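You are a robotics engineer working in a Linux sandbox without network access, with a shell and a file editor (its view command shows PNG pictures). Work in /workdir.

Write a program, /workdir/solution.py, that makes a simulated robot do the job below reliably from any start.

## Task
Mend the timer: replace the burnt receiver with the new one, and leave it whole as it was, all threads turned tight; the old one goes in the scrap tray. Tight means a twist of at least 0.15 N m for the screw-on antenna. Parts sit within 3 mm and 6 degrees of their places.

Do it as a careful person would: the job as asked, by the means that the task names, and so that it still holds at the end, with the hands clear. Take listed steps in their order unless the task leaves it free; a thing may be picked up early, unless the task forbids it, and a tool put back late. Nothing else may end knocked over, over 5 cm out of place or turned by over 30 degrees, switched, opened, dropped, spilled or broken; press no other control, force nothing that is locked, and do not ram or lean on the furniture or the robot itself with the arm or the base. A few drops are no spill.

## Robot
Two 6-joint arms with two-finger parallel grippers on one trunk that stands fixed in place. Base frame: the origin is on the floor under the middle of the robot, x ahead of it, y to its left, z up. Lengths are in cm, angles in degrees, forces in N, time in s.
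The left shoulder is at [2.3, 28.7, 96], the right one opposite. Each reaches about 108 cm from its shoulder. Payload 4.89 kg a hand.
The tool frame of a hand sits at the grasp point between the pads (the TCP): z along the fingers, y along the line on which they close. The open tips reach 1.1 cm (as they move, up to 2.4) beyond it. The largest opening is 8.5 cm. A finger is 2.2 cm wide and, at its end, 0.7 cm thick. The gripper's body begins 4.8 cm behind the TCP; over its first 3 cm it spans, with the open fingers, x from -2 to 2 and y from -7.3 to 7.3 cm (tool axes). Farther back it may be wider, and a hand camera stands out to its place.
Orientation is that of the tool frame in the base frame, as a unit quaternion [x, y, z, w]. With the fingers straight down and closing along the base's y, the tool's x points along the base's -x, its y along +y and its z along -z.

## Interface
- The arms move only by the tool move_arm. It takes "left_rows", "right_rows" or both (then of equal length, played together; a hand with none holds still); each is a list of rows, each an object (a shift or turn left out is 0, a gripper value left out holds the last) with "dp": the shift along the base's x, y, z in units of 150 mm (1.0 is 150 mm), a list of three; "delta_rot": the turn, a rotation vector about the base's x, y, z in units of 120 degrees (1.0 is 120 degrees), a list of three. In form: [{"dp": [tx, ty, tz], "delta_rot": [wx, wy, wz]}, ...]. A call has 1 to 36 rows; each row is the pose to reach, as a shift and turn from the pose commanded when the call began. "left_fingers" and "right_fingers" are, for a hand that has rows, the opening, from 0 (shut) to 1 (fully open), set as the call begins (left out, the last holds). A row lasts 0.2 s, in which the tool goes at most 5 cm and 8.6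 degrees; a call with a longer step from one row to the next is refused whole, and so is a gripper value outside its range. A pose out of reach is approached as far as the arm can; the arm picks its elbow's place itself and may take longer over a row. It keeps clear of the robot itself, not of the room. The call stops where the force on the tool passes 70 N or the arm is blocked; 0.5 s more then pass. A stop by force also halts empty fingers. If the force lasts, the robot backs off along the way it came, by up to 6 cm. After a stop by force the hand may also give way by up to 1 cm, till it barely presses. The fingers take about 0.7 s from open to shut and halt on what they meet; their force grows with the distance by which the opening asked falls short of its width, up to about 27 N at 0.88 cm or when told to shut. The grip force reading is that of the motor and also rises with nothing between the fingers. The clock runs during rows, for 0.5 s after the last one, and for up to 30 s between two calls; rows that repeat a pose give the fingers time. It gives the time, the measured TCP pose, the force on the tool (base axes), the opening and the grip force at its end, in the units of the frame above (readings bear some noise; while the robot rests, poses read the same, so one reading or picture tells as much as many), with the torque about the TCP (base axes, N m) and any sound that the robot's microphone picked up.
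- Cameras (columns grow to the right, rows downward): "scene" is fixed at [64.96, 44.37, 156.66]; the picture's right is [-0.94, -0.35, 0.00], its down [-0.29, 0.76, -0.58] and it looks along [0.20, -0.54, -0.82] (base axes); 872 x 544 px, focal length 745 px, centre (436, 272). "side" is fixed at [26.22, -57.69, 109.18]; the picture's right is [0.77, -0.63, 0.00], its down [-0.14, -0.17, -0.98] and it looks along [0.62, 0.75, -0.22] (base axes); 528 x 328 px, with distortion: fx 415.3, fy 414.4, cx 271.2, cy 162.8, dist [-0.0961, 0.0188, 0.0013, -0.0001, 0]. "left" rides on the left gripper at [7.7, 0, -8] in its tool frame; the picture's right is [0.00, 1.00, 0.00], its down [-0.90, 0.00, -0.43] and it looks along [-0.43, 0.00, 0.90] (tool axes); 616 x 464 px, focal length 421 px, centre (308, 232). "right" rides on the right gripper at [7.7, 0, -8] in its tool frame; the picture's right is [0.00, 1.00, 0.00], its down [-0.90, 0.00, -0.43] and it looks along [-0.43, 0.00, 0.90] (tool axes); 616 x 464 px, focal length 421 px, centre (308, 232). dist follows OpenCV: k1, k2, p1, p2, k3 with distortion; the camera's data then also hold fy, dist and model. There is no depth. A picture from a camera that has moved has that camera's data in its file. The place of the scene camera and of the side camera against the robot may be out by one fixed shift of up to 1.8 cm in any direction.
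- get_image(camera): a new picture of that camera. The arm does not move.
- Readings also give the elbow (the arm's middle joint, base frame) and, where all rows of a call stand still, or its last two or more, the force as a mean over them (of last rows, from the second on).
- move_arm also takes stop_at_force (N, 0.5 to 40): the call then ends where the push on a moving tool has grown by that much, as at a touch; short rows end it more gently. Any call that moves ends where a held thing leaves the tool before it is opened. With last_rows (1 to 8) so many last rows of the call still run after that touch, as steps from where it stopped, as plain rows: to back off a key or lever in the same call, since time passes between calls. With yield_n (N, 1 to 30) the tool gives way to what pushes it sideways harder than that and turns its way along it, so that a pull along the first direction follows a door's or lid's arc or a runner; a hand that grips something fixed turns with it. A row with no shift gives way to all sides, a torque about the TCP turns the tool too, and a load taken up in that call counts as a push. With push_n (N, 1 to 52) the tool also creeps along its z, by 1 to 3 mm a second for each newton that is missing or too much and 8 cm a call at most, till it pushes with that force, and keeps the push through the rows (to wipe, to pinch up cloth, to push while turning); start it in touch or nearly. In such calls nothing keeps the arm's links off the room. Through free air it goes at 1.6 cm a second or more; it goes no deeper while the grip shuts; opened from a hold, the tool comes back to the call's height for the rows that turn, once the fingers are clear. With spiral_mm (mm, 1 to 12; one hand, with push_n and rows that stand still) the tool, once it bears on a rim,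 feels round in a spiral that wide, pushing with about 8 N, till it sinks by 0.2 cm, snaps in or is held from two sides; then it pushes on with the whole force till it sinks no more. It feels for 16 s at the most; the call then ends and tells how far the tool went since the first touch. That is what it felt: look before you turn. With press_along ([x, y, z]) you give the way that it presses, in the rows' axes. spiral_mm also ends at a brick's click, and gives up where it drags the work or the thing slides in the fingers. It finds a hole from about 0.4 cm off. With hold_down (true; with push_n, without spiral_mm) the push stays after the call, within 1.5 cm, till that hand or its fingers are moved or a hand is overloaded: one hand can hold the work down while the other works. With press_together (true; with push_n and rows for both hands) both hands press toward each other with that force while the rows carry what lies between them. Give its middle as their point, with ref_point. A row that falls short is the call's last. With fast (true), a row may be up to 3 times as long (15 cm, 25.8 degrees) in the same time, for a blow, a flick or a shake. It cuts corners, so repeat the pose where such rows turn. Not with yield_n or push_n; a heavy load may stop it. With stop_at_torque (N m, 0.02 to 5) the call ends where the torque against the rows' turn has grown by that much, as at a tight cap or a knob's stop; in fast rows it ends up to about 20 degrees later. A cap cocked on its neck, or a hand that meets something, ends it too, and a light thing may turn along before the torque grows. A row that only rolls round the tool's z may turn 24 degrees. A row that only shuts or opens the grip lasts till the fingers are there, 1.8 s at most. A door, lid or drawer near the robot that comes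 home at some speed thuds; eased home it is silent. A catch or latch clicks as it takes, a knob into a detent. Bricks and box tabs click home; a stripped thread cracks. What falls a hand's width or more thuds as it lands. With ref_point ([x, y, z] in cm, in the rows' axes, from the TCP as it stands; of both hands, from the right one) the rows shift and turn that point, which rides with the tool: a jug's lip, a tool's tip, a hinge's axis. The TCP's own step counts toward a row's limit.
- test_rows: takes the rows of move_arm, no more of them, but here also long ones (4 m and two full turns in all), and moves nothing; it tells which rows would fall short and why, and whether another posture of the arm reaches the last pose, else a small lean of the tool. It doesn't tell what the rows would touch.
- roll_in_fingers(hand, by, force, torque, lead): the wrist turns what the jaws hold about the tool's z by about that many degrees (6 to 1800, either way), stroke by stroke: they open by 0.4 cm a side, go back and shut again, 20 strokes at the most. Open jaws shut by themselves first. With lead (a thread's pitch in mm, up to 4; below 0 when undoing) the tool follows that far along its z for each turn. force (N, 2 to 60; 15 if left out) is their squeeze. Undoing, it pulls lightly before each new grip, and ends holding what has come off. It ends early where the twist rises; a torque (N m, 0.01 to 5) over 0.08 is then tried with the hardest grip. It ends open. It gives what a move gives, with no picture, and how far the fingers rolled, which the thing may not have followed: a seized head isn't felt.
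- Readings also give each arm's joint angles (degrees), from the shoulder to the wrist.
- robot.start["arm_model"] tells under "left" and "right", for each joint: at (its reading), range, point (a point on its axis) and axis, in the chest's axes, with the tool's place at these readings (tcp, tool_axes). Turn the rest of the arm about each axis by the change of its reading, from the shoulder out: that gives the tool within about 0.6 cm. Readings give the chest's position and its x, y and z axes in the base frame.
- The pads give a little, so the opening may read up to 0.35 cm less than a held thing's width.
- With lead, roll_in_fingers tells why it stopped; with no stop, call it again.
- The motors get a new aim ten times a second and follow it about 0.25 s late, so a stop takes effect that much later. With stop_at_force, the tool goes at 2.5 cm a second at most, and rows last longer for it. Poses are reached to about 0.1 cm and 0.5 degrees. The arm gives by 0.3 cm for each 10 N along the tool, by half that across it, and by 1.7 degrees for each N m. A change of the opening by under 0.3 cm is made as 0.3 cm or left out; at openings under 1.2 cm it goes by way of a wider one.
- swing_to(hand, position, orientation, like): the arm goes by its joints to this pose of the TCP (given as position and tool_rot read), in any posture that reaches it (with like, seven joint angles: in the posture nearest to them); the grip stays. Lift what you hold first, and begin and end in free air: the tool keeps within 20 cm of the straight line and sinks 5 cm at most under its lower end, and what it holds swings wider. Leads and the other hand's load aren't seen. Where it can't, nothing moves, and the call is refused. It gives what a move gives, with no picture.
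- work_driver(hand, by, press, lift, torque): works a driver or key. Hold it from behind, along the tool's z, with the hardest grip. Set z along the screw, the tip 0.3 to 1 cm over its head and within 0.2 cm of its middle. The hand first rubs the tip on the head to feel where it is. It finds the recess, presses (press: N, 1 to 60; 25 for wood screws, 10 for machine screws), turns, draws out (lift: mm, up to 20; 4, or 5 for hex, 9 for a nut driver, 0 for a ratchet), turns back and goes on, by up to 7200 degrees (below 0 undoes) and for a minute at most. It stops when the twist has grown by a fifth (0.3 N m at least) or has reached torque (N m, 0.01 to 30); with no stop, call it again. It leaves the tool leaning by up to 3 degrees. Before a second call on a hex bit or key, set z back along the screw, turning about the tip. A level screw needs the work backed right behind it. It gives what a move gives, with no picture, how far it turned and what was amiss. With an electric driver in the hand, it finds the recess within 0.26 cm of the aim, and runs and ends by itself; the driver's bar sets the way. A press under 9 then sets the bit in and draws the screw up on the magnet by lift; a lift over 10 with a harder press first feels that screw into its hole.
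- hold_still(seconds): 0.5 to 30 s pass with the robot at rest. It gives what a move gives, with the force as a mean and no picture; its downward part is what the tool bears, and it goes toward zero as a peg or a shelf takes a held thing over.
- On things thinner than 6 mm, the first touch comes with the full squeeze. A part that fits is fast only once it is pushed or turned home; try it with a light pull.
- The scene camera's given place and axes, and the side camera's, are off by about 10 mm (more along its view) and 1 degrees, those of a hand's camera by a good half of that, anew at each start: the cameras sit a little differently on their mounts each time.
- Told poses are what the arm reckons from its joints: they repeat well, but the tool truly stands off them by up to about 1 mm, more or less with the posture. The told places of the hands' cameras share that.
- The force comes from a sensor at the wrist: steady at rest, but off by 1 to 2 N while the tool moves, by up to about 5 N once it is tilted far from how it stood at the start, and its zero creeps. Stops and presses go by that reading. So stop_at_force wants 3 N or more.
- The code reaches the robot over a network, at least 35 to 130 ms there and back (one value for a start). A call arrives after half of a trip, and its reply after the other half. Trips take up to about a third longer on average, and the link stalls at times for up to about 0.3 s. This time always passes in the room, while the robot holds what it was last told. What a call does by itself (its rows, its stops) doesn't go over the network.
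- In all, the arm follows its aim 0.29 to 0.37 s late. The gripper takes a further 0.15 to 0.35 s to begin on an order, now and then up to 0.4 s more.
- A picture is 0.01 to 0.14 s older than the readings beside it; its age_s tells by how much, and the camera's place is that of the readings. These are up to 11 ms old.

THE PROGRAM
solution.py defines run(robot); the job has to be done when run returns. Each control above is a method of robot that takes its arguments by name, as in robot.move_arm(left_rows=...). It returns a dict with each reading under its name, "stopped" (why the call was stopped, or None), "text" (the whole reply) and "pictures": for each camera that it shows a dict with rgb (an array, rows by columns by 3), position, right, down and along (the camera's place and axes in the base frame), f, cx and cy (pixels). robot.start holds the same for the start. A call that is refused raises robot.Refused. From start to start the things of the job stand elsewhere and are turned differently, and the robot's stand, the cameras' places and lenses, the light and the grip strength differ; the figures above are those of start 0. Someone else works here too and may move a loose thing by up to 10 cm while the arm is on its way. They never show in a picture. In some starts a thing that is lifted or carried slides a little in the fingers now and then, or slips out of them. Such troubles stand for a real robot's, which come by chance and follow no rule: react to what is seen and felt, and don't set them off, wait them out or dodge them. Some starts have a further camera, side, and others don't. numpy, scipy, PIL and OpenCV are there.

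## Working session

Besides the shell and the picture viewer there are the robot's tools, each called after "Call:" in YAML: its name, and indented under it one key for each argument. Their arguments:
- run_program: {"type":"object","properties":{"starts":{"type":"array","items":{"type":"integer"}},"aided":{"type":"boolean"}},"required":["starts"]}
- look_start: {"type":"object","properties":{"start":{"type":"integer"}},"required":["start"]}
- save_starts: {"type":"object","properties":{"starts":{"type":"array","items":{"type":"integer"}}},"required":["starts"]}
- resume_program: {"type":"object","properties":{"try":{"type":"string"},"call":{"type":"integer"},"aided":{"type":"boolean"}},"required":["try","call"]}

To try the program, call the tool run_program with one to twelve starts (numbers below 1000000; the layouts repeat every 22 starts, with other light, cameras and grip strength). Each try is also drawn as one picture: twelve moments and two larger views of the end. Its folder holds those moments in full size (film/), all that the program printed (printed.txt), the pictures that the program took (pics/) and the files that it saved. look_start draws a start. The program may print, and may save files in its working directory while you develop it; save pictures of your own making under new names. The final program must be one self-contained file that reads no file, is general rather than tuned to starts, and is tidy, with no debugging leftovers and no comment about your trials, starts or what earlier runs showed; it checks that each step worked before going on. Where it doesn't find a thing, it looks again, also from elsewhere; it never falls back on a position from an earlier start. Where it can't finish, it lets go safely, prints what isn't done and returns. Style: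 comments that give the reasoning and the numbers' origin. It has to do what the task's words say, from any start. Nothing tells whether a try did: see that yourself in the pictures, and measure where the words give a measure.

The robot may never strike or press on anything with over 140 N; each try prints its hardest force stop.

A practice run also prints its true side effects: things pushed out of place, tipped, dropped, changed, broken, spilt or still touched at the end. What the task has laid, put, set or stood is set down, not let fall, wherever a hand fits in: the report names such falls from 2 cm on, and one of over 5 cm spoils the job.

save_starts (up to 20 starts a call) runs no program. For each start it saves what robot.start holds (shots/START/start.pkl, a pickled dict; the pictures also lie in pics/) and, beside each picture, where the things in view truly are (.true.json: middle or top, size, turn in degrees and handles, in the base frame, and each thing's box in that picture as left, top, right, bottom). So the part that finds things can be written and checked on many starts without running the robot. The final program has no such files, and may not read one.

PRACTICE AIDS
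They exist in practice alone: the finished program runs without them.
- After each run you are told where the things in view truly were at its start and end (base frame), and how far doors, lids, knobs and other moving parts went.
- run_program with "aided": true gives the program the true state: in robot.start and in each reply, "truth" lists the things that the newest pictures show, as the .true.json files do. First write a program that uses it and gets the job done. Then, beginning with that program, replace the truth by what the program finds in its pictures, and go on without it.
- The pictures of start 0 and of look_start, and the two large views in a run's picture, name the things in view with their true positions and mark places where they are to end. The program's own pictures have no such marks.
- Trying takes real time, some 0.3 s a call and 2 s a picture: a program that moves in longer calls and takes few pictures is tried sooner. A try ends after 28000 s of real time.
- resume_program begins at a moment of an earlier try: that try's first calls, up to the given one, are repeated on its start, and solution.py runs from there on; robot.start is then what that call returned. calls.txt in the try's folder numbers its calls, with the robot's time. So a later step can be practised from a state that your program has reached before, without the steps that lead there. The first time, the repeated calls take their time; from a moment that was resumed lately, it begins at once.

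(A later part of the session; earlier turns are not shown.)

```bash
cd /workdir/dev; sed -n 1,450p job.py
```

```text
# ---------------------------------------------------------------- room
def hand_boxes(opening):
    """Fingers, gripper body (as told), wrist, camera and cable plug (as the pictures show) in the tool frame."""
    rest = [((-2, -7.3, -7.8), (2, 7.3, -4.8)), ((-4.2, -4.5, -24), (4.2, 4.5, -7.8)),
            ((4, -2, -12), (10, 2, -7.2)), ((-7, -2.5, -13), (-3, 2.5, -8.5))]
    return finger_boxes(opening) + [(np.array(low, float), np.array(high, float)) for low, high in rest]


def skin(low, high, wider=0.3, gap=0.5):
    """Points on the top and the sides of a box, which is widened since a finger's corner fits between them."""
    low, high = np.subtract(low, [wider, wider, 0]), np.add(high, [wider, wider, 0])
    x, y, z = np.meshgrid(*(np.linspace(a, b, 2 + int((b - a) / gap)) for a, b in zip(low, high)), indexing="ij")
    outer = np.ones(x.shape, bool)
    outer[1:-1, 1:-1, :-1] = False
    return np.c_[x[outer], y[outer], z[outer]]


# The timer's base with its board, its two flanges and the stud.
TIMER_SKIN = np.concatenate([skin((-2.8, -7.9, 0), (2.8, 7.9, 2.1)), skin((-1.2, -10.2, 0), (1.2, 10.2, 0.5)),
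                             skin((-0.3, -0.3, 2.1), (0.3, 0.3, STUD_TOP), 0)])
# The good receivers count as wider than they are, so that no pad rubs along their edges.
GOOD_SKIN = skin(CARD.low - [0.45, 0, 0], CARD.high + [0.45, 0, 0], 0)
# The tray is hollow between its walls.
TRAY_SKIN = skin(TRAY.low, TRAY.high)
TRAY_SKIN[(np.abs(TRAY_SKIN[:, :2]) < TRAY.high[:2] - 0.75).all(1), 2] = TRAY_FLOOR
NOWHERE = np.zeros((0, 3))


def near(a, b, within):
    """Whether two poses have their feet this close together and their axes within 8 degrees."""
    return np.linalg.norm((a - b)[:3, 3]) < within and a[:3, 2] @ b[:3, 2] > 0.99


def spun(places, stances=(np.eye(4),), step=30):
    """(cost, pose) for each stance at each (cost, place), turned every way."""
    return [(cost, place @ frame([0, 0, 0], turn(UP, yaw)) @ stance)
            for cost, place in places for stance in stances for yaw in range(0, 360, step)]


# ---------------------------------------------------------------- the job
class Job:
    """What is known of the scene, and the steps that change it."""

    def __init__(self, robot):
        self.robot = robot
        readings = dict(robot.start)
        self.arms = [Arm(robot, name, readings) for name in ("left", "right")]
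        # An idle hand waits before its own shoulder, a little under its first height.
        self.homes = {arm: frame([arm.base[0] + 46, arm.base[1] * 0.8, arm.p[2] - 5], DOWN) for arm in self.arms}
        self.able = []                      # the arms that reach the timer and whose cameras are calibrated
        self.things = self.antenna, self.cover, self.burnt, self.card, self.holder, self.tray = things()
        self.timer = self.map = self.slot = None         # the timer's frame, the bare table, the burnt one's slot
        self.missed = []                    # poses of the hand at which a grip has failed since the last good one

    table = property(lambda self: self.timer[2, 3])
    facing = property(lambda self: heading(self.timer[:3, 0]))

    def on_timer(self, arm, height, along=0.0):
        """A place on the timer as this arm has measured it; with no arm, good enough for planning."""
        return (arm.timer if arm else self.timer) @ frame([0, along, height])

    def socket(self, arm=None):
        return self.on_timer(arm, SEAT_CARD, self.slot)

    def holding(self, thing):
        return next((arm for arm in self.arms if arm.held is thing), None)

    def standing(self, but=None):
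        """The things whose places are known and that no hand holds."""
        return [thing for thing in self.things if thing.known and thing is not but and not self.holding(thing)]

    # ------------------------------------------------------------ getting about
    def over(self, arm, pose, extra=0.0):
        """The pose raised till the hand and its load, even if that slides, pass 1.3 cm over the timer and all else."""
        top = max([self.table + STUD_TOP] + [thing.points[:, 2].max() for thing in self.standing()])
        lowest = apply(pose, np.concatenate([corners(*box) for box in hand_boxes(0)]))[:, 2].min()
        if arm.held:
            lowest = min(lowest, apply(pose @ arm.hold, arm.held.shape.at)[:, 2].min() - arm.purchase)
        return arm.leaned(raised(pose, max(0, top + 1.3 + extra - lowest)))

    def rise_clear(self, arm):
        if self.timer is not None and self.over(arm, arm.aim)[2, 3] > arm.aim_p[2] + 0.3:
            arm.go(self.over(arm, arm.aim), step=2.5, rest=0)

    def send_home(self, arm):
        if np.linalg.norm(arm.aim_p - self.homes[arm][:3, 3]) > 1:
            self.rise_clear(arm)
            arm.go(self.homes[arm], step=4, rest=0)

    def travel(self, arm, pose, opening=None):
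        """Up, across and down to a pose, with the other arm out of the way."""
        for other in self.arms:
            if other is not arm:
                self.send_home(other)
        far = (np.linalg.norm(pose[:2, 3] - arm.aim_p[:2]) > 1.5
               or np.linalg.norm(rotvec(pose[:3, :3] @ arm.aim_R.T)) > 20)
        if opening:
            self.rise_clear(arm)                         # there is no room to open the fingers among the receivers
        # A load that is swung round hangs lower on the way than at either end.
        swing = arm.held.shape.high[1] / 2 if arm.held and pose[:3, 2] @ arm.aim_R[:, 2] < 0.8 else 0
        via = [self.over(arm, end, swing) for end in (arm.aim, pose) if far]
        via = [point for point, end in zip(via, (arm.aim, pose)) if point[2, 3] > end[2, 3] + 0.3]
        if not arm.go(*via, pose, step=2.5 if arm.held else 4, opening=opening):
            raise Astray(f"the {arm.name} arm was stopped on its way")

    def viewpoint(self, arm, target, yaw, tilt, distance):
        """The hand's pose for a picture of a point, with the point a little above the picture's middle."""
        R = tool(yaw, tilt)
        eye = target - R @ arm.mount[:3, :3] @ unit([0, -0.08, 1]) * distance
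        return arm.leaned(frame(eye - R @ arm.mount[:3, 3], R), target, 1.0)

    def look(self, arm, target, yaw=0, tilt=0, distance=22):
        """A picture of a point, from farther off if the hand would come within 1.5 cm of something (4 with a load).

        At 22 cm a pixel covers 0.05 cm, and the whole cover still fits in the picture.
        """
        for extra in range(0, 21, 2):
            pose = self.viewpoint(arm, target, self.facing + yaw, tilt, distance + extra)
            if self.overlap(arm, pose, WIDE_OPEN, self.obstacles()) < (-4 if arm.held else -1.5):
                break
        self.travel(arm, pose, None if arm.held else WIDE_OPEN)
        return arm.picture()

    def nearest_arm(self, point):
        return max(self.able, key=lambda arm: arm.slack(frame(point + UP * 10, DOWN)))

    # ------------------------------------------------------------ what is in the way
    def good_cards(self, arm=None):
        return [self.on_timer(arm, SEAT_CARD, y) for y in SLOTS if y != self.slot]

    def obstacles(self, but=None):
        """Points on everything that the hand has to keep off, but for one thing."""
        points = [apply(self.timer, TIMER_SKIN)] + [apply(pose, GOOD_SKIN) for pose in self.good_cards()]
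        points += [apply(thing.pose, TRAY_SKIN if thing is self.tray else skin(thing.shape.low, thing.shape.high))
                   for thing in self.standing(but)]
        return np.concatenate(points)

    def overlap(self, arm, pose, opening, obstacles):
        """How deep the hand at this pose would be in the table, the leaflet or an obstacle; below 0 it is clear."""
        boxes = np.array(hand_boxes(opening))
        points = apply(pose, np.where(corners([0, 0, 0], [1, 1, 1])[:, None], boxes[:, 1], boxes[:, 0]).reshape(-1, 3))
        wrist = arm.wrist_joints(pose)                   # the wrist's housings are about 6 cm in radius
        depths = [self.table - points[:, 2].min(), self.table + 6 - wrist[:, 2].min()]
        if self.map:
            depths += [self.map.into_leaflet(points).max(), self.map.into_leaflet(wrist).max() + 6]
        close = apply(np.linalg.inv(pose), obstacles)
        close = close[(np.abs(close - [1.5, 0, -10]) < [13, 12, 17]).all(1)][:, None]     # within 4 cm of the hand
        if len(close):
            depths.append(np.minimum(close - boxes[:, 0], boxes[:, 1] - close).min(2).max())
        return max(depths)

    def hardship(self, arm, thing, pose, grip, obstacles, limit=np.inf):
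        """A cost for coming in to a thing at this pose, holding it and lifting it; inf if it can't be done
        for less than the limit.

        The hand stays within 60 degrees of upright and the last joint short of its stop. Reach that is nearly
        used up costs, since the arm then has no way to make up for a measurement, and so does a tight squeeze;
        the hand's boxes are generous by 0.15 cm, so that much overlap still passes.
        """
        pose = pose @ grip.pose
        if pose[2, 2] > -0.5 or limit <= 0:
            return np.inf
        slack = min(arm.slack(pose), arm.slack(raised(pose, thing.rise)))
        twist = abs(arm.twist(pose[:3, 3], pose[:3, :3]))
        cost, overlap = 6 * max(0, 3 - slack) + 0.02 * twist, -0.1
        if slack < -0.3 or twist > 165 or cost >= limit:
            return np.inf
        for back, opening in ((0, grip.opening), (0, grip.width), (4, grip.opening)):
            overlap = max(overlap, self.overlap(arm, pose @ frame([0, 0, -back]), opening, obstacles))
            if overlap > 0.15 or cost + 25 * (overlap + 0.1) >= limit:
                return np.inf
        return cost + 25 * (overlap + 0.1)

    def choose(self, arm, thing, grip, goals, obstacles, limit=np.inf):
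        """The easiest (cost, pose) among the (cost, pose) goals for a thing held this way."""
        best = (np.inf, None)
        for extra, goal in sorted(goals, key=lambda option: option[0]):
            if extra < limit:
                cost = extra + self.hardship(arm, thing, goal, grip, obstacles, limit - extra)
                if cost < limit:
                    limit, best = cost, (cost, goal)
        return best

    def plan(self, thing, grips, goals):
        """The easiest (arm, grip, goal) for taking a thing from where it is, in hand or not, to one of the goals.
        A grip that has just failed is dearer than any other that is to be had."""
        obstacles, limit, best = self.obstacles(thing), np.inf, (None, None, None)
        holder = self.holding(thing)
        for grip in grips:
            for arm in self.able:
                if holder:
                    cost = 0 if arm is holder and grip is arm.grip else np.inf
                else:
                    cost = grip.cost + 40 * sum(near(thing.pose @ grip.pose, pose, 1) for pose in self.missed)
                    cost += self.hardship(arm, thing, thing.pose, grip, obstacles, limit - cost)
                if cost < limit:
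                    onward, goal = self.choose(arm, thing, grip, goals, obstacles, limit - cost)
                    if goal is not None:
                        limit, best = cost + onward, (arm, grip, goal)
        return best

    def free_spots(self, thing, half_length, wanted, count=12, reserved=NOWHERE):
        """(cost, pose) for bare places near the timer, parallel to it, with `wanted` cm round the thing's axis.
        They lie before and beside the timer, since behind it stands the leaflet and the arms' reach ends."""
        grid = np.stack(np.meshgrid(np.arange(-24, 4.0), np.arange(-28, 29.0), [0.0]), -1).reshape(-1, 3)
        axis = apply(self.timer, grid[:, None] + np.outer(np.linspace(-half_length, half_length, 5), [0, 1, 0]))
        taken = cKDTree(np.r_[self.obstacles(thing), reserved][:, :2])
        room = np.minimum(self.map.room(axis), taken.query(axis[..., :2])[0]).min(1)
        cost = 8 * np.maximum(0, wanted - room) + 0.3 * np.linalg.norm(grid, axis=1)
        cost[room < wanted - 3] = np.inf
        spots = []
        while len(spots) < count and np.isfinite(cost.min()):
            k = cost.argmin()
            spots.append((cost[k], self.timer @ frame(grid[k])))
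            cost[np.linalg.norm(grid - grid[k], axis=1) < 3] = np.inf
        if not spots:
            raise Failed(f"there is no free place for the {thing.name}")
        return spots

    # ------------------------------------------------------------ finding things
    def hiding(self, but, arm):
        """What may stand between a camera and the thing it looks at."""
        return ([(thing.shape, thing.pose) for thing in self.things if thing.known and thing is not but]
                + [(CARD, pose) for pose in self.good_cards(arm)])

    def clouds(self, thing):
        """The points of the known things that have this thing's colour."""
        alike = [(CARD, pose) for pose in self.good_cards() if thing in (self.card, self.burnt)]
        if thing in (self.antenna, self.burnt, self.holder):
            alike += [(other.shape, other.pose) for other in (self.antenna, self.burnt, self.holder)
                      if other.known and other is not thing]
        return [apply(pose, shape.middle + 1.1 * (shape.at - shape.middle)) for shape, pose in alike]

    def cover_guesses(self):
        """Where the cover may be: by the fixed cameras, then with the arms aside, then by the hands' cameras."""
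        pictures = self.robot.start["pictures"]
        fixed = [name for name in ("scene", "side") if name in pictures]
        for name in fixed:
            yield from spot_cover(View(pictures[name]))[:1]
        for arm in self.arms:
            self.send_home(arm)
        for name in fixed:
            yield from spot_cover(View(self.robot.get_image(camera=name)["pictures"][name]))[:2]
        for arm in self.arms:
            for yaw in (0, -40, 40):
                arm.go(frame(self.homes[arm][:3, 3] + UP * 5, tool(yaw, 15)))
                yield from spot_cover(arm.picture())[:2]
            self.send_home(arm)

    def survey(self, arm, sides):
        """Close pictures from all round, which calibrate this arm's camera, and wide ones of the table on the
        given sides (1 is left). Returns them, or none if they don't show the cover about where it was thought."""
        seat, views, sightings = self.on_timer(None, SEAT_COVER), [], []
        top = apply(seat, UP * 5.2)
        # As (target, yaw, tilt, distance). Only turns about different axes tell the camera's shift from the cover's.
        wide = [(apply(self.timer, [-4, 13 * side, 0]), 0, 0, 42) for side in sides]
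        close = [(top, -65 * sides[0], 12, 22), (top, 0, 32, 21), (top, 45 * sides[0], 5, 24), (top, 0, 3, 23)]
        arm.mount, misfit = arm.told_mount, np.inf
        for target, yaw, tilt, distance in wide[:1] + close + wide[1:]:
            if sightings and distance < 40:
                target = apply(seat, UP * 5.2)
            pose = self.viewpoint(arm, target, self.facing + yaw, tilt, distance)
            if arm.slack(pose) < 0.5 or pose[2, 2] > -0.65:
                continue
            if not views:
                # Until a hand's camera has confirmed the place, the hand stays above all that stands on the table.
                pose = arm.leaned(raised(pose, max(0, self.homes[arm][2, 3] - pose[2, 3])), target, 1.0)
            self.travel(arm, pose, WIDE_OPEN)
            views.append(arm.picture())
            seen, share = sight_cover(views[-1], seat, 2.0 if sightings else 5.0)
            if share > 0.7:
                sightings.append((views[-1].hand, np.linalg.inv(views[-1].camera) @ seen))
                seat, misfit = calibrate(arm, sightings, seat)
            elif not sightings:
                return []
        if len(sightings) < 3 or misfit > 0.25:          # a part has to sit within 0.3 cm
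            return []
        arm.timer = raised(seat, -SEAT_COVER)
        return views

    def find_timer(self):
        """Confirm a guess with each arm that gets near it; their wide pictures also map the table."""
        self.able = []
        for seat in self.cover_guesses():
            # The timer's x points to its back, away from the robot.
            if seat[:3, 0] @ seat[:3, 3] < 0:
                seat = seat @ frame([0, 0, 0], turn(UP, 180))
            self.timer, views = raised(seat, -SEAT_COVER), []
            self.antenna.pose, self.antenna.known = self.on_timer(None, SEAT_ANTENNA), True
            arms = [arm for arm in self.arms if arm.slack(frame(seat[:3, 3] + UP * 8, DOWN)) > -6]
            for arm in arms:
                side = 1 if arm.name == "left" else -1
                seen = self.survey(arm, [side] if len(arms) == 2 else [side, -side])
                if seen:
                    views += seen
                    self.able.append(arm)
                    self.timer = arm.timer
            if self.able:
                break
            self.timer, self.antenna.known = None, False
        else:
            raise Failed("the timer was not found")
        self.cover.pose, self.cover.known = self.on_timer(None, SEAT_COVER), True
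        self.antenna.pose = self.on_timer(None, SEAT_ANTENNA)
        self.map = TableMap(self.timer, views)
        for thing in (self.tray, self.holder):
            found = [thing.standing_at(view, spot, self.table) for view in views if view.camera[2, 3] > self.table + 30
                     for spot in thing.patches(view, self.table + 0.6, self.clouds(thing)) if self.on_table(spot)]
            if found:
                share, thing.pose = likeliest(found)
                thing.known = share > 0.6

    def on_table(self, point):
        """Whether a point lies over the timer's own table, not the one beside it, and before the leaflet."""
        x, y, _ = apply(np.linalg.inv(self.timer), point)
        return -26 < x and abs(y) < 33 and self.map.into_leaflet(point) < 1.5

    def track(self, arm, thing, view, leeway=0.0):
        """Measure a thing anew where it was last seen. A receiver is placed more exactly by what holds it."""
        if thing is self.burnt and near(thing.pose, self.socket(), 0.5):
            self.measure_board(arm, [view])
            thing.pose = self.socket(arm)
        elif thing is self.card and self.holder.known and near(thing.pose, raised(self.holder.pose, HOLDER_CARD), 0.5):
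            thing.pose, thing.known = None, False
            self.track(arm, self.holder, view)
            thing.pose, thing.known = raised(self.holder.pose, HOLDER_CARD), True
        else:
            shape, others = thing.shape, self.hiding(thing, arm)
            if len(outline(shape, thing.pose, view, others)[0]) < 15:
                return                                   # it is hidden from here
            starts = [thing.pose, slide(shape, view, thing.pose, 0.7, thing.blur, LEVEL[:2])[1]]
            # The two arms' heights differ by up to 0.2 cm, which only a large thing shows by its size.
            spread, reaches = [0.4, 0.4, 0.02 * shape.high[1], 0, 0, 4], (thing.blur + 1, 3, 2, 2)
            share, pose = likeliest(fit(shape, [view], start, spread, reaches, others, LEVEL)[::-1] for start in starts)
            if share < thing.least - leeway:
                thing.known = False
                raise Astray(f"the {thing.name} is not where it was")
            thing.pose = pose

    def need(self, thing):
        """Look for a thing unless its place is known; the new receiver is first looked for in its holder."""
        if thing is self.card and thing.pose is None:
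            self.find_in_holder()
        if not thing.known:
            self.find(thing)

    def find_in_holder(self):
        holder = self.holder
        self.need(holder)
        arm = self.nearest_arm(holder.middle)
        view = self.look(arm, holder.middle + UP * 2, 25, 0, 20)
        self.track(arm, holder, view)
        # The holder is square: the card in it tells which way its slot runs.
        poses = [holder.pose @ frame([0, 0, 0], turn(UP, yaw)) for yaw in (0, 90)]
        share, holder.pose = likeliest(
            (fit(CARD, [view], raised(pose, HOLDER_CARD), [0.15, 0.15, 0.1, 2, 2, 2], (4, 3, 2))[1], pose)
            for pose in poses)
        self.card.pose, self.card.known = raised(holder.pose, HOLDER_CARD), share > 0.5

    def leads(self, thing):
        """Points where wide views show a thing's colour, from where it was last seen outward."""
        last = self.timer[:3, 3] if thing.pose is None else np.r_[thing.middle[:2], self.table]
        away = lambda point: np.linalg.norm((point - last)[:2])
        tried = []
        # From 33 cm a picture spans about 45 by 35 cm, so these six overlap and cover the table.
        for place in [last] + sorted((apply(self.timer, [x, y, 0]) for x in (-11, 2) for y in (-20, 0, 20)), key=away):
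            view = self.look(self.nearest_arm(place), place, 0, -12, 33)
            spots = sorted(filter(self.on_table, thing.patches(view, self.table + 1.5, self.clouds(thing))), key=away)
            for spot in spots[:4] + [last + UP * 1.5]:
                if all(np.linalg.norm(spot - other) > 2.5 for other in tried):
                    tried.append(spot)
                    yield spot

    def inspect(self, thing, spot):
        """(share, pose) from close views of a spot. Tray and holder stay upright; all else may have tumbled."""
        arm = self.nearest_arm(spot)
        look = lambda yaw, tilt: self.look(arm, spot + UP, yaw, tilt, 20 + thing.shape.high[1])
        if not thing.grips:
            view = look(30, -5)
            patches = thing.patches(view, self.table + 0.6, self.clouds(thing)) or [spot]
            return thing.standing_at(view, min(patches, key=lambda patch: np.linalg.norm(patch - spot)), self.table)
        views = [look(50, 10), look(0, -20), look(-50, 10)]
        others = self.hiding(thing, arm) + [(SOCKETS, arm.timer)]
        share, pose = thing.lying_at(views, spot, arm.timer[2, 3], others, self.clouds(thing))
        if thing is self.cover:
            pose = which_way_up(views, pose, others)
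        # What seems to be within 0.3 cm of the table lies on it.
        gap = apply(pose, thing.shape.at)[:, 2].min() - arm.timer[2, 3]
        return share, raised(pose, -gap) if abs(gap) < 0.3 else pose

    def find(self, thing):
        """Follow the leads till one is plainly the thing, or else take the likeliest. Clutter can match up to
        half of a shape's edges by chance."""
        thing.known, found = False, [(0.0, None)]
        for lead in self.leads(thing):
            found.append(self.inspect(thing, lead))
            if found[-1][0] > 0.62:
                break
        share, best = likeliest(found)
        if share < 0.52:
            raise Failed(f"the {thing.name} was not found")
        # Of the poses that look the same, the one turned least from before is meant; the antenna's y is kept level.
        before = self.timer if thing.pose is None else thing.pose
        toward = UP if thing is self.antenna else before[:3, 0]
        thing.pose = max((best @ frame([0, 0, 0], turn(UP, spin)) for spin in range(0, 360, thing.period)),
                         key=lambda pose: pose[:3, 0] @ toward)
        thing.known = True

    def measure_board(self, arm, views):
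        """The sockets give the timer's place more exactly than the cover, which has 1 mm of play."""
        pose, share = fit(SOCKETS, views, arm.timer, [0.2, 0.2, 0.04, 0, 0, 0.5], (5, 3, 2, 2), self.hiding(None, arm))
        if share > 0.4:
            arm.timer = pose

    def measure_hold(self, arm):
        """See how the held thing sits. Between flat pads it can only move in their plane, and it slides mostly
        downward; the camera sees that plane edge-on, so the other ways are given little freedom."""
        thing, view = arm.held, arm.picture()
        shape = COVER if thing is self.cover else thing.shape
        y = view.hand[:3, 1]
        level = unit(np.cross(y, UP))
        axes = np.c_[level, y, np.cross(level, y)]
        tries = []
        for drop in np.arange(-1.05, arm.purchase, 0.35):        # a fit finds its way from about 0.2 cm off
            pose, share = fit(shape, [view], frame(axes[:, 2] * -drop) @ view.hand @ arm.hold,
                              [0.08, 0.04, 0.25, 0.4, 1.2, 0.4], (6, 4, 2, 2), axes=axes)
            tries.append((share - 0.04 * abs(drop), pose))
        share, pose = likeliest(tries)
        if share > 0.3:
            thing.pose, arm.hold = pose, np.linalg.inv(view.hand) @ pose
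        return view

    # ------------------------------------------------------------ taking and putting
    def pick(self, arm, thing, grip):
        """Close in on a thing in three stages, measuring it anew at each since it may be moved, and grip it."""
        back = lambda by: thing.pose @ grip.pose @ frame([0, 0, -by])
        clear = 3.6 if grip.opening < 4 else thing.shape.high[2] + 1.5
        self.travel(arm, self.over(arm, back(clear)), grip.opening)
        self.track(arm, thing, arm.picture())
        if arm.aim_p[2] > back(clear)[2, 3] + 1.5:
            arm.go(arm.leaned(back(clear)), step=2)
            self.track(arm, thing, arm.picture())
        try:
            arm.steer(back(0), step=0.8, stop_at_force=5)
            self.track(arm, thing, arm.picture(), 0.1)
            off = np.linalg.norm(back(0)[:3, 3] - arm.p)
            if off > 0.6:
                raise Astray(f"the fingers did not get round the {thing.name}")
```

```bash
cd /workdir/dev; sed -n 451,885p job.py
```

```text
            if off > 0.12:                               # poses are reached to 0.1 cm
                arm.steer(back(0), step=0.3, stop_at_force=5)
            # The pads give, so the opening reads 0 to 0.35 cm less than the width.
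            if abs(arm.fingers(0) - grip.width + 0.15) > 0.4:
                arm.fingers(grip.opening)
                raise Astray(f"the fingers did not shut on the {thing.name}")
        except Astray:
            thing.known = False
            self.missed.append(back(0))
            self.withdraw(arm, clear)
            raise
        self.take(arm, thing, grip)

    def take(self, arm, thing, grip):
        """Note what the shut fingers hold; they have squared it up between them."""
        hold = np.linalg.inv(arm.pose) @ thing.pose
        skew = np.cross(hold[:3, :3] @ grip.pose[:3, 1], [0, 1, 0])
        middle = apply(hold, thing.shape.middle)
        arm.hold = frame(middle * [1, 0, 1], Rotation.from_rotvec(skew).as_matrix()) @ frame(-middle) @ hold
        arm.held, arm.grip, arm.held_width = thing, grip, arm.width
        self.missed = []

    def withdraw(self, arm, by):
        """Back out along the fingers."""
        arm.go(arm.leaned(arm.aim @ frame([0, 0, -by]), slack=0.3), step=1.5)

    def lift(self, arm, by, limit):
        """Straight up, but never pulling harder than `limit` N."""
        return arm.go(arm.leaned(raised(arm.aim, by), slack=0.05), step=0.5, rest=0, stop_at_force=limit)

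    def fetch(self, thing, grips, goals):
        """Get a thing in hand with one of the grips, such that it can go to one of the goals; returns arm and goal.

        Where no grip suits both the way it lies and a goal, it is laid down another way first, up to three times.
        """
        for _ in range(6):
            if not self.holding(thing):
                self.need(thing)
                if len(self.missed) > 1 and self.make_room(thing):
                    continue
            usable, places = grips, goals
            for _ in range(4):
                arm, grip, place = self.plan(thing, usable, places)
                if arm:
                    break
                usable, places = thing.grips, self.rests(thing, usable, places)
            else:
                if self.holding(thing) or not self.make_room(thing):
                    break
                continue
            if not arm.held:
                self.pick(arm, thing, grip)
                if not self.lift(arm, thing.rise, thing.pull):
                    self.release(arm)
                    thing.known = False
                    raise Astray(f"the {thing.name} is stuck")
            if places is goals:
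                return arm, place
            self.put(arm, places)
        raise Failed(f"no hand can bring the {thing.name} to its place")

    def make_room(self, thing):
        """For a fallen thing that the hand can't get at: move the parked cover away, or else the thing itself."""
        cover = self.cover
        x, y, _ = apply(np.linalg.inv(cover.pose), thing.middle)
        # The cover's half width and an open finger with its knuckle come to 7.5 cm.
        if thing in (self.card, self.burnt) and np.hypot(x, max(abs(y) - 5.5, 0)) < 7.5:
            self.cover_off(thing.middle + corners([-4, -4, 0], [4, 4, 0], 5))
            return True
        return thing is not cover and thing.middle[2] < self.table + 2.5 and self.sweep(thing)

    def ways_out(self, thing, obstacles):
        """Straight slides, as shifts 1 cm apart, that bring a thing to more room on the table; the best first."""
        taken, lengths, ways = cKDTree(obstacles[:, :2]), np.arange(16.0), []
        for angle in range(0, 360, 15):
            way = np.outer(lengths, turn(UP, angle)[:, 0])
            points = thing.middle + way
            room = np.minimum(taken.query(points[:, :2])[0], -self.map.into_leaflet(points))
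            # It may brush along what it lies against, but not run into anything, and it ends on bare table.
            free = np.cumprod(room > min(room[0], 2.4) - 0.3) * (self.map.room(points) > 2)
            gain = free * (np.minimum(room, 7) - room[0] - 0.08 * lengths)
            if gain.max() > 0:
                ways.append((gain.max(), way[:gain.argmax() + 1]))
        return best_of(ways, len(ways))

    def sweep(self, thing):
        """Push a small thing that the fingers can't get round out into the open. False if there is no way."""
        obstacles = self.obstacles(thing)
        # Two fingertips 2 cm apart keep it on its way; in a narrow gap the side of the shut fingers has to do.
        pushers = [(2.0, yaw, tilt) for tilt in (0, -15, 15, -30, 30) for yaw in (0, 180)]
        pushers += [(0.0, yaw, tilt) for tilt in (0, -12) for yaw in (90, -90)]
        for way, (opening, yaw, tilt), arm in product(self.ways_out(thing, obstacles), pushers, self.able):
            ahead, R = unit(way[-1]), tool(heading(way[-1]) + yaw, tilt)
            tips = corners((-1.1, -opening / 2 - 0.7, 1.4), (1.1, opening / 2 + 0.7, tip_depth(opening))) @ R.T
            # The tips start 0.3 cm behind it and 0.2 cm over the table.
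            start = thing.middle - tips.mean(0)
            start += ahead * ((thing.points @ ahead).min() - 0.3 - ((start + tips) @ ahead).max())
            start[2] = arm.timer[2, 3] + 0.2 - tips[:, 2].min()
            pusher = Grip(frame(start, R), opening, opening, 0)
            if all(self.hardship(arm, thing, frame(shift), pusher, obstacles) < 25 for shift in way):
                back = pusher.pose @ frame([0, 0, -5])
                self.travel(arm, self.over(arm, back))
                arm.fingers(opening)
                if arm.go(back, step=1.5) and arm.steer(pusher.pose, step=0.8, stop_at_force=4):
                    arm.shift(way[-1], step=0.5, stop_at_force=5)
                thing.pose, thing.known = frame(arm.p - start) @ thing.pose, False
                self.missed = []
                self.withdraw(arm, 5)
                return True
        return False

    def places(self, thing):
        """(cost, pose) for all the ways to set a thing down on the bare table, with room for the hand round it."""
        if thing is self.cover:
            return (spun(self.free_spots(thing, 5.5, 6.5, 4), thing.stances[:1], 180)
                    + spun(self.free_spots(thing, 0, 7, 3), thing.stances[1:], 45))
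        return spun(self.free_spots(thing, 0, 8, 3), thing.stances, 45)

    def rests(self, thing, grips, goals):
        """Those of its places from which one of the grips takes a thing on to a goal, at the cost of both."""
        obstacles = self.obstacles(thing)
        ways = sorted(((grip.cost + self.choose(arm, thing, grip, goals, obstacles)[0], arm, grip)
                       for grip in grips for arm in self.able), key=lambda way: way[0])
        rests = []
        for cost, pose in self.places(thing):
            least = np.inf
            for onward, arm, grip in ways:
                if onward < least:
                    least = min(least, onward + self.hardship(arm, thing, pose, grip, obstacles, least - onward))
            rests.append((cost + least, pose))
        return rests

    def release(self, arm):
        """Open no wider than for taking the thing, and back out till the fingers are clear of it."""
        thing = arm.held
        arm.let_go(arm.grip.opening)
        self.withdraw(arm, thing.shape.high[2] + 1.5)

    def short_of(self, arm, goal, by):
        """Whether the held thing stands more than `by` cm over its goal, and has not just slid in the fingers."""
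        gap = lambda: (arm.held.pose - goal)[2, 3]
        if gap() > by:
            self.measure_hold(arm)
        return gap() > by

    def lower(self, arm, goal):
        """Lower the held thing till it bears on its place. False, and up again, if it bears too high."""
        aim = lambda: goal @ np.linalg.inv(arm.hold)
        self.travel(arm, arm.leaned(raised(aim(), 5.5)))
        self.measure_hold(arm)
        # It aims below its place so that the touch ends the move; 3.5 N is just over what the sensor can tell.
        arm.go(raised(aim(), -1.2), step=0.5, rest=0, stop_at_force=3.5)
        if self.short_of(arm, goal, 0.7):
            self.lift(arm, 2, 10)
            return False
        arm.held.pose = goal
        return True

    def put(self, arm, spots):
        """Set the held thing down on the best of the spots that proves free, and see that it stays."""
        thing = arm.held
        for _ in range(4):
            spot = self.choose(arm, thing, arm.grip, spots, self.obstacles(thing))[1]
            if spot is None:
                break
            if self.lower(arm, spot):
                self.release(arm)
                self.track(arm, thing, arm.picture())
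                return
            spots = [other for other in spots if np.linalg.norm((other[1] - spot)[:3, 3]) > 6]
        raise Failed(f"there is no free place for the {thing.name}")

    # ------------------------------------------------------------ the thread
    def grip_antenna(self, arm, twist):
        """A fresh grip on the mounted antenna, upright and on the stud's axis, with the last joint at `twist`."""
        place = apply(self.on_timer(arm, SEAT_ANTENNA), ANTENNA_GRIP.pose[:3, 3])
        arm.let_go(ANTENNA_LOOSE)
        arm.roll(twist - arm.twist(arm.aim_p, arm.aim_R), by=place - arm.aim_p)
        if abs(arm.fingers(0) - ANTENNA_GRIP.width) > 0.5:
            arm.fingers(ANTENNA_GRIP.opening)
            self.withdraw(arm, 5)
            self.antenna.known = False
            raise Astray("the fingers did not shut on the antenna")

    def follows_pull(self, arm):
        """Aim 0.3 cm higher, which the arm's give turns into 10 N if the thread holds; then that is taken back."""
        before = arm.p[2]
        arm.shift(UP * 0.3)
        if arm.p[2] - before > 0.18:
            return True
        arm.shift(UP * -0.3, rest=0)
        return False

    def unscrew(self):
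        """Ends with the antenna in hand. Its thread has about six turns of 1 mm. A stroke of 300 degrees fits in the
        last joint's range and follows the thread by 0.08 cm; 14 of them are twice what is needed."""
        antenna = self.antenna
        arm = max(self.able, key=lambda arm: arm.slack(self.on_timer(arm, SEAT_ANTENNA) @ ANTENNA_GRIP.pose))
        place = self.on_timer(arm, SEAT_ANTENNA) @ ANTENNA_GRIP.pose
        self.travel(arm, self.over(arm, place), ANTENNA_GRIP.opening)
        self.track(arm, antenna, arm.picture())
        if not arm.steer(place, step=0.8, stop_at_force=5):
            self.withdraw(arm, 5)
            antenna.known = False
            raise Astray("the fingers did not get round the antenna")
        for _ in range(14):
            self.grip_antenna(arm, -150)
            arm.roll(300, by=UP * 0.08)
            height = arm.p[2]
            if self.follows_pull(arm):
                # The thread ends 0.5 cm over the seat.
                foot = arm.timer[2, 3] + SEAT_ANTENNA + 0.5 + arm.p[2] - height
                antenna.pose = frame([*arm.p[:2], foot], arm.R @ DOWN)
                self.take(arm, antenna, ANTENNA_GRIP)
                if self.lift(arm, antenna.rise, antenna.pull):
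                    return
        arm.let_go(ANTENNA_GRIP.opening)
        raise Failed("the antenna does not come off")

    def tighten(self, arm):
        """Strokes till the twist rises, then steps of 4 degrees (0.04 N m each) to twice the 0.15 N m asked, which
        leaves room for the reading's error. True if that twist was felt."""
        for _ in range(14):
            self.grip_antenna(arm, 150)
            if arm.roll(-300, 15, UP * -0.08, stop_at_torque=0.12):
                continue
            if arm.twist(arm.p, arm.R) < -110:           # the steps need up to 52 degrees of the joint's range
                self.grip_antenna(arm, 0)
            twists = [0.0]
            while len(twists) < 14 and np.mean(twists[-2:]) < 0.3:     # a single reading is good to 0.05 N m
                arm.roll(-4)
                twists.append(arm.read("moment")[2])
            if np.mean(twists[-2:]) > 0.24:
                return True
        return False

    # ------------------------------------------------------------ the steps
    def antenna_mounted(self):
        """Whether it stands anywhere along its thread."""
        if self.holding(self.antenna):
            return False
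        self.need(self.antenna)
        return near(self.antenna.pose, self.on_timer(None, SEAT_ANTENNA + 0.3), 0.7)

    def antenna_off(self):
        antenna, cover = self.antenna, self.cover
        # The cover needs the best place, so the antenna keeps off it.
        places, obstacles = self.free_spots(cover, 5.5, 6.5), self.obstacles(cover)
        _, best = min((self.choose(arm, cover, grip, places, obstacles) for arm in self.able for grip in COVER_GRIPS),
                      key=lambda option: option[0])
        if best is None:
            raise Failed("there is no free place for the cover")
        spots = spun(self.free_spots(antenna, 0, 6, reserved=apply(best, skin(COVER.low, COVER.high))), step=90)
        if self.antenna_mounted():
            self.unscrew()
        self.put(self.fetch(antenna, antenna.grips, spots)[0], spots)

    def cover_off(self, reserved=NOWHERE):
        """Park it upright and, where the hand can, the same way round."""
        spots = self.free_spots(self.cover, 5.5, 6.5, reserved=reserved)
        spots += [(cost + 30, pose @ frame([0, 0, 0], turn(UP, 180))) for cost, pose in spots]
        self.put(self.fetch(self.cover, self.cover.grips, spots)[0], spots)

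    def see_board(self, arm):
        """Two pictures of the open timer, from sides on which the stud hides different things."""
        views = [self.look(arm, apply(arm.timer, UP * 3.5), yaw, tilt, 19) for yaw, tilt in ((20, -5), (0, 15))]
        self.measure_board(arm, views)
        return views

    def spot_burnt(self):
        """The burnt receiver is the one whose can is black instead of bright metal."""
        arm = self.nearest_arm(self.tray.middle if self.tray.known else self.timer[:3, 3])
        views = self.see_board(arm)
        top = corners((-0.9, -0.2, 3.8), (0.9, 0.2, 3.8), 4)
        tops = [apply(self.on_timer(arm, SEAT_CARD, y), top) for y in SLOTS]
        shine = [np.median([sample(view.smooth, view.project(points)) for view in views]) for points in tops]
        if min(shine) > 0.65 * np.median(shine):
            raise Astray("no receiver looks burnt")
        self.slot = SLOTS[int(np.argmin(shine))]
        self.burnt.pose, self.burnt.known = self.socket(arm), True

    def burnt_out(self):
        burnt, tray = self.burnt, self.tray
        self.find(tray)
        floor = raised(tray.pose, TRAY_FLOOR)
        if not self.holding(burnt):
            self.need(burnt)
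            if np.all(np.abs(apply(np.linalg.inv(floor), burnt.middle)) < [3.3, 4.1, 2]):
                return                                   # it lies between the tray's walls already
        arm, goal = self.fetch(burnt, burnt.grips, spun([(0, floor)], [np.eye(4)] + burnt.stances))
        self.travel(arm, self.over(arm, goal @ np.linalg.inv(arm.hold)))
        self.track(arm, tray, arm.picture(), 0.15)
        if not self.lower(arm, raised(tray.pose, TRAY_FLOOR) @ np.linalg.inv(floor) @ goal):
            tray.known = False
            raise Astray("the burnt receiver did not reach the tray's floor")
        # Set on its tongue, the card tips over against the opening fingers.
        arm.let_go(max(2.6, arm.grip.opening))
        self.withdraw(arm, 6)
        burnt.known, burnt.pose = False, goal
        view = self.look(arm, tray.middle, 0, -15, 22)
        self.track(arm, tray, view)
        inside = view.project(apply(tray.pose, corners((-3.1, -3.9, 1), (3.1, 3.9, 1), 20)))
        # Even on edge the card hides 2.5 of these 48 cm2 of red.
        if np.mean(sample(tray.mask(view).astype(np.float32), inside)) > 0.96:
            raise Astray("the burnt receiver is not in the tray")

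    def new_in(self):
        card = self.card
        arm, goal = self.fetch(card, card.grips, spun([(0, self.socket())], step=180))
        flip = np.linalg.inv(self.socket()) @ goal
        aim = lambda: self.socket(arm) @ flip @ np.linalg.inv(arm.hold)
        self.travel(arm, self.over(arm, aim()))
        # The tongue meets the socket 0.7 cm over its seat. Card and sockets are measured in the same picture, so
        # that the camera's error cancels. A push fit takes 6 to 30 N, and the press feels for 0.3 cm round.
        for height in (2.6, 1.1, 0.95):
            self.measure_board(arm, [self.measure_hold(arm)])
            arm.steer(raised(aim(), height), step=1, stop_at_force=5)
        arm.press(26, 3)
        snapped = "snap" in arm.readings.get("heard", "")
        if not snapped and self.short_of(arm, self.socket(arm), 0.5):
            self.lift(arm, 2, 12)
            raise Astray("the new receiver did not find its socket")
        self.release(arm)
        # It is home if it stands as low as the three good ones; without the snap it must do so very nearly.
        card.pose = self.socket(arm) @ flip
        views = self.see_board(arm)
        fits = [fit(CARD, views, pose, [0.1, 0.1, 0.3, 2, 2, 1], (6, 4, 2, 2), self.hiding(card, arm)[:-3])
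                for pose in [card.pose] + self.good_cards(arm)]
        card.pose, share = fits[0]
        proud = card.pose[2, 3] - np.median([pose[2, 3] for pose, _ in fits[1:]])
        card.known = share > 0.45
        if not card.known or proud > (0.25 if snapped else 0.08):
            raise Astray("the new receiver is not home")

    def cover_on(self):
        cover = self.cover
        # It is alike at both ends, but goes back the way round it was where that can be done.
        flips = [(30 * k, frame([0, 0, 0], turn(UP, 180 * k))) for k in (0, 1)]
        goals = [(cost, self.on_timer(None, SEAT_COVER) @ flip) for cost, flip in flips]
        arm, goal = self.fetch(cover, COVER_GRIPS, goals)
        seat = arm.timer @ np.linalg.inv(self.timer) @ goal
        aim = lambda: seat @ np.linalg.inv(arm.hold)
        self.travel(arm, self.over(arm, aim()))
        self.measure_hold(arm)
        arm.steer(arm.leaned(raised(aim(), cover.rise - 0.3), slack=0.05), step=0.6, stop_at_force=5)
        # Rim and stud both engage in the last 0.8 cm. It has to end within 0.3 cm of its seat.
        if arm.steer(raised(aim(), 1.5), step=0.6, stop_at_force=5):
            self.measure_hold(arm)
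            arm.steer(raised(aim(), 1.2), step=0.3, stop_at_force=5)
            arm.shift(UP * -1.7, step=0.3, stop_at_force=8)
            if self.short_of(arm, seat, 0.25):
                arm.press(10, 3)
        if self.short_of(arm, seat, 0.25):
            self.lift(arm, cover.rise - arm.p[2] + aim()[2, 3], cover.pull)
            raise Astray("the cover did not go down")
        self.release(arm)
        cover.pose, share = sight_cover(self.look(arm, apply(seat, UP * 5.2), 0, 3, 23), seat, 1.0)
        cover.known = share > 0.6
        ends = corners(COVER.low, COVER.high)
        if not cover.known or np.abs(apply(cover.pose, ends) - apply(seat, ends)).max() > 0.35:
            raise Astray("the cover is not seated")

    def antenna_on(self):
        antenna = self.antenna
        if self.antenna_mounted():                       # an attempt that went wrong is undone first
            self.unscrew()
        arm, goal = self.fetch(antenna, ANTENNA_GRIPS, spun([(0, self.on_timer(None, SEAT_ANTENNA))], step=45))
        seat = frame(self.on_timer(arm, SEAT_ANTENNA)[:3, 3], goal[:3, :3])
        aim = lambda: seat @ np.linalg.inv(arm.hold)
        self.travel(arm, self.over(arm, aim()))
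        # The stud's tip stands 0.8 cm over the seat. Pressed on and turned a little, the thread has to bear a pull.
        for height in (2.2, 1.3):
            self.measure_hold(arm)
            arm.steer(arm.leaned(raised(aim(), height), slack=0.05), step=0.5, stop_at_force=5)
        arm.steer(raised(aim(), 0.2), step=0.2, stop_at_force=4)
        arm.press(10, 5)
        arm.roll(-60, 15, stop_at_torque=0.12)
        if self.follows_pull(arm):
            self.lift(arm, antenna.rise, antenna.pull)
            raise Astray("the antenna's thread did not catch")
        arm.let_go(ANTENNA_LOOSE)
        arm.go(frame(arm.aim_p, tool(heading(-arm.aim_R[:, 0]))), rest=0)        # upright for the strokes
        tight = self.tighten(arm)
        arm.let_go(ANTENNA_GRIP.opening)
        self.withdraw(arm, 5)
        # A cocked thread would be tight too, but too high.
        views = [self.look(arm, apply(seat, UP * 2), yaw, 25, 20) for yaw in (25, -25)]
        antenna.pose, share = fit(ANTENNA, views, seat, [0.1, 0.1, 0.4, 2, 2, 0], (8, 5, 3, 2, 2))
        antenna.known = share > 0.5
        if not (tight and antenna.known and antenna.pose[2, 3] - seat[2, 3] < 0.2):
            raise Astray("the antenna is not tight on its seat")

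    def empty(self, arm):
        if arm.held:
            self.put(arm, self.places(arm.held))

    def persist(self, step):
        """Each step begins from wherever its things now are, so after a mishap it is simply begun anew.
        What has failed twice may be due to the grip, so from then on that is taken anew as well."""
        for attempt in range(8):
            try:
                for arm in self.arms if attempt > 1 else []:
                    self.empty(arm)
                return step()
            except (Astray, self.robot.Refused) as mishap:
                print(f"Again, since {mishap}.")
                last = mishap
        raise Failed(str(last))

    def leave(self):
        """Put down what is still in hand, at worst on whatever lies below it, and take the hands clear."""
        for arm in self.arms:
            with suppress(Astray, Failed, self.robot.Refused):
                self.empty(arm)
            with suppress(Astray):
                if arm.held:
                    arm.shift(UP * (self.table - arm.p[2]), step=0.5, rest=0, stop_at_force=3.5)
                    self.release(arm)
            self.send_home(arm)


def run(robot):
    job = Job(robot)
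    steps = [(job.find_timer, "finding the timer"), (job.antenna_off, "unscrewing the antenna"),
             (job.cover_off, "lifting off the cover"), (job.spot_burnt, "telling which receiver is burnt"),
             (job.burnt_out, "scrapping the burnt receiver"), (job.new_in, "plugging in the new receiver"),
             (job.cover_on, "putting the cover back"), (job.antenna_on, "screwing the antenna tight")]
    try:
        while steps:
            job.persist(steps[0][0])
            steps.pop(0)
        print("The timer is mended.")
    except Failed as why:
        print(f"Stopped, since {why}. Not done: {', '.join(name for _, name in steps)}.")
    job.leave()
```

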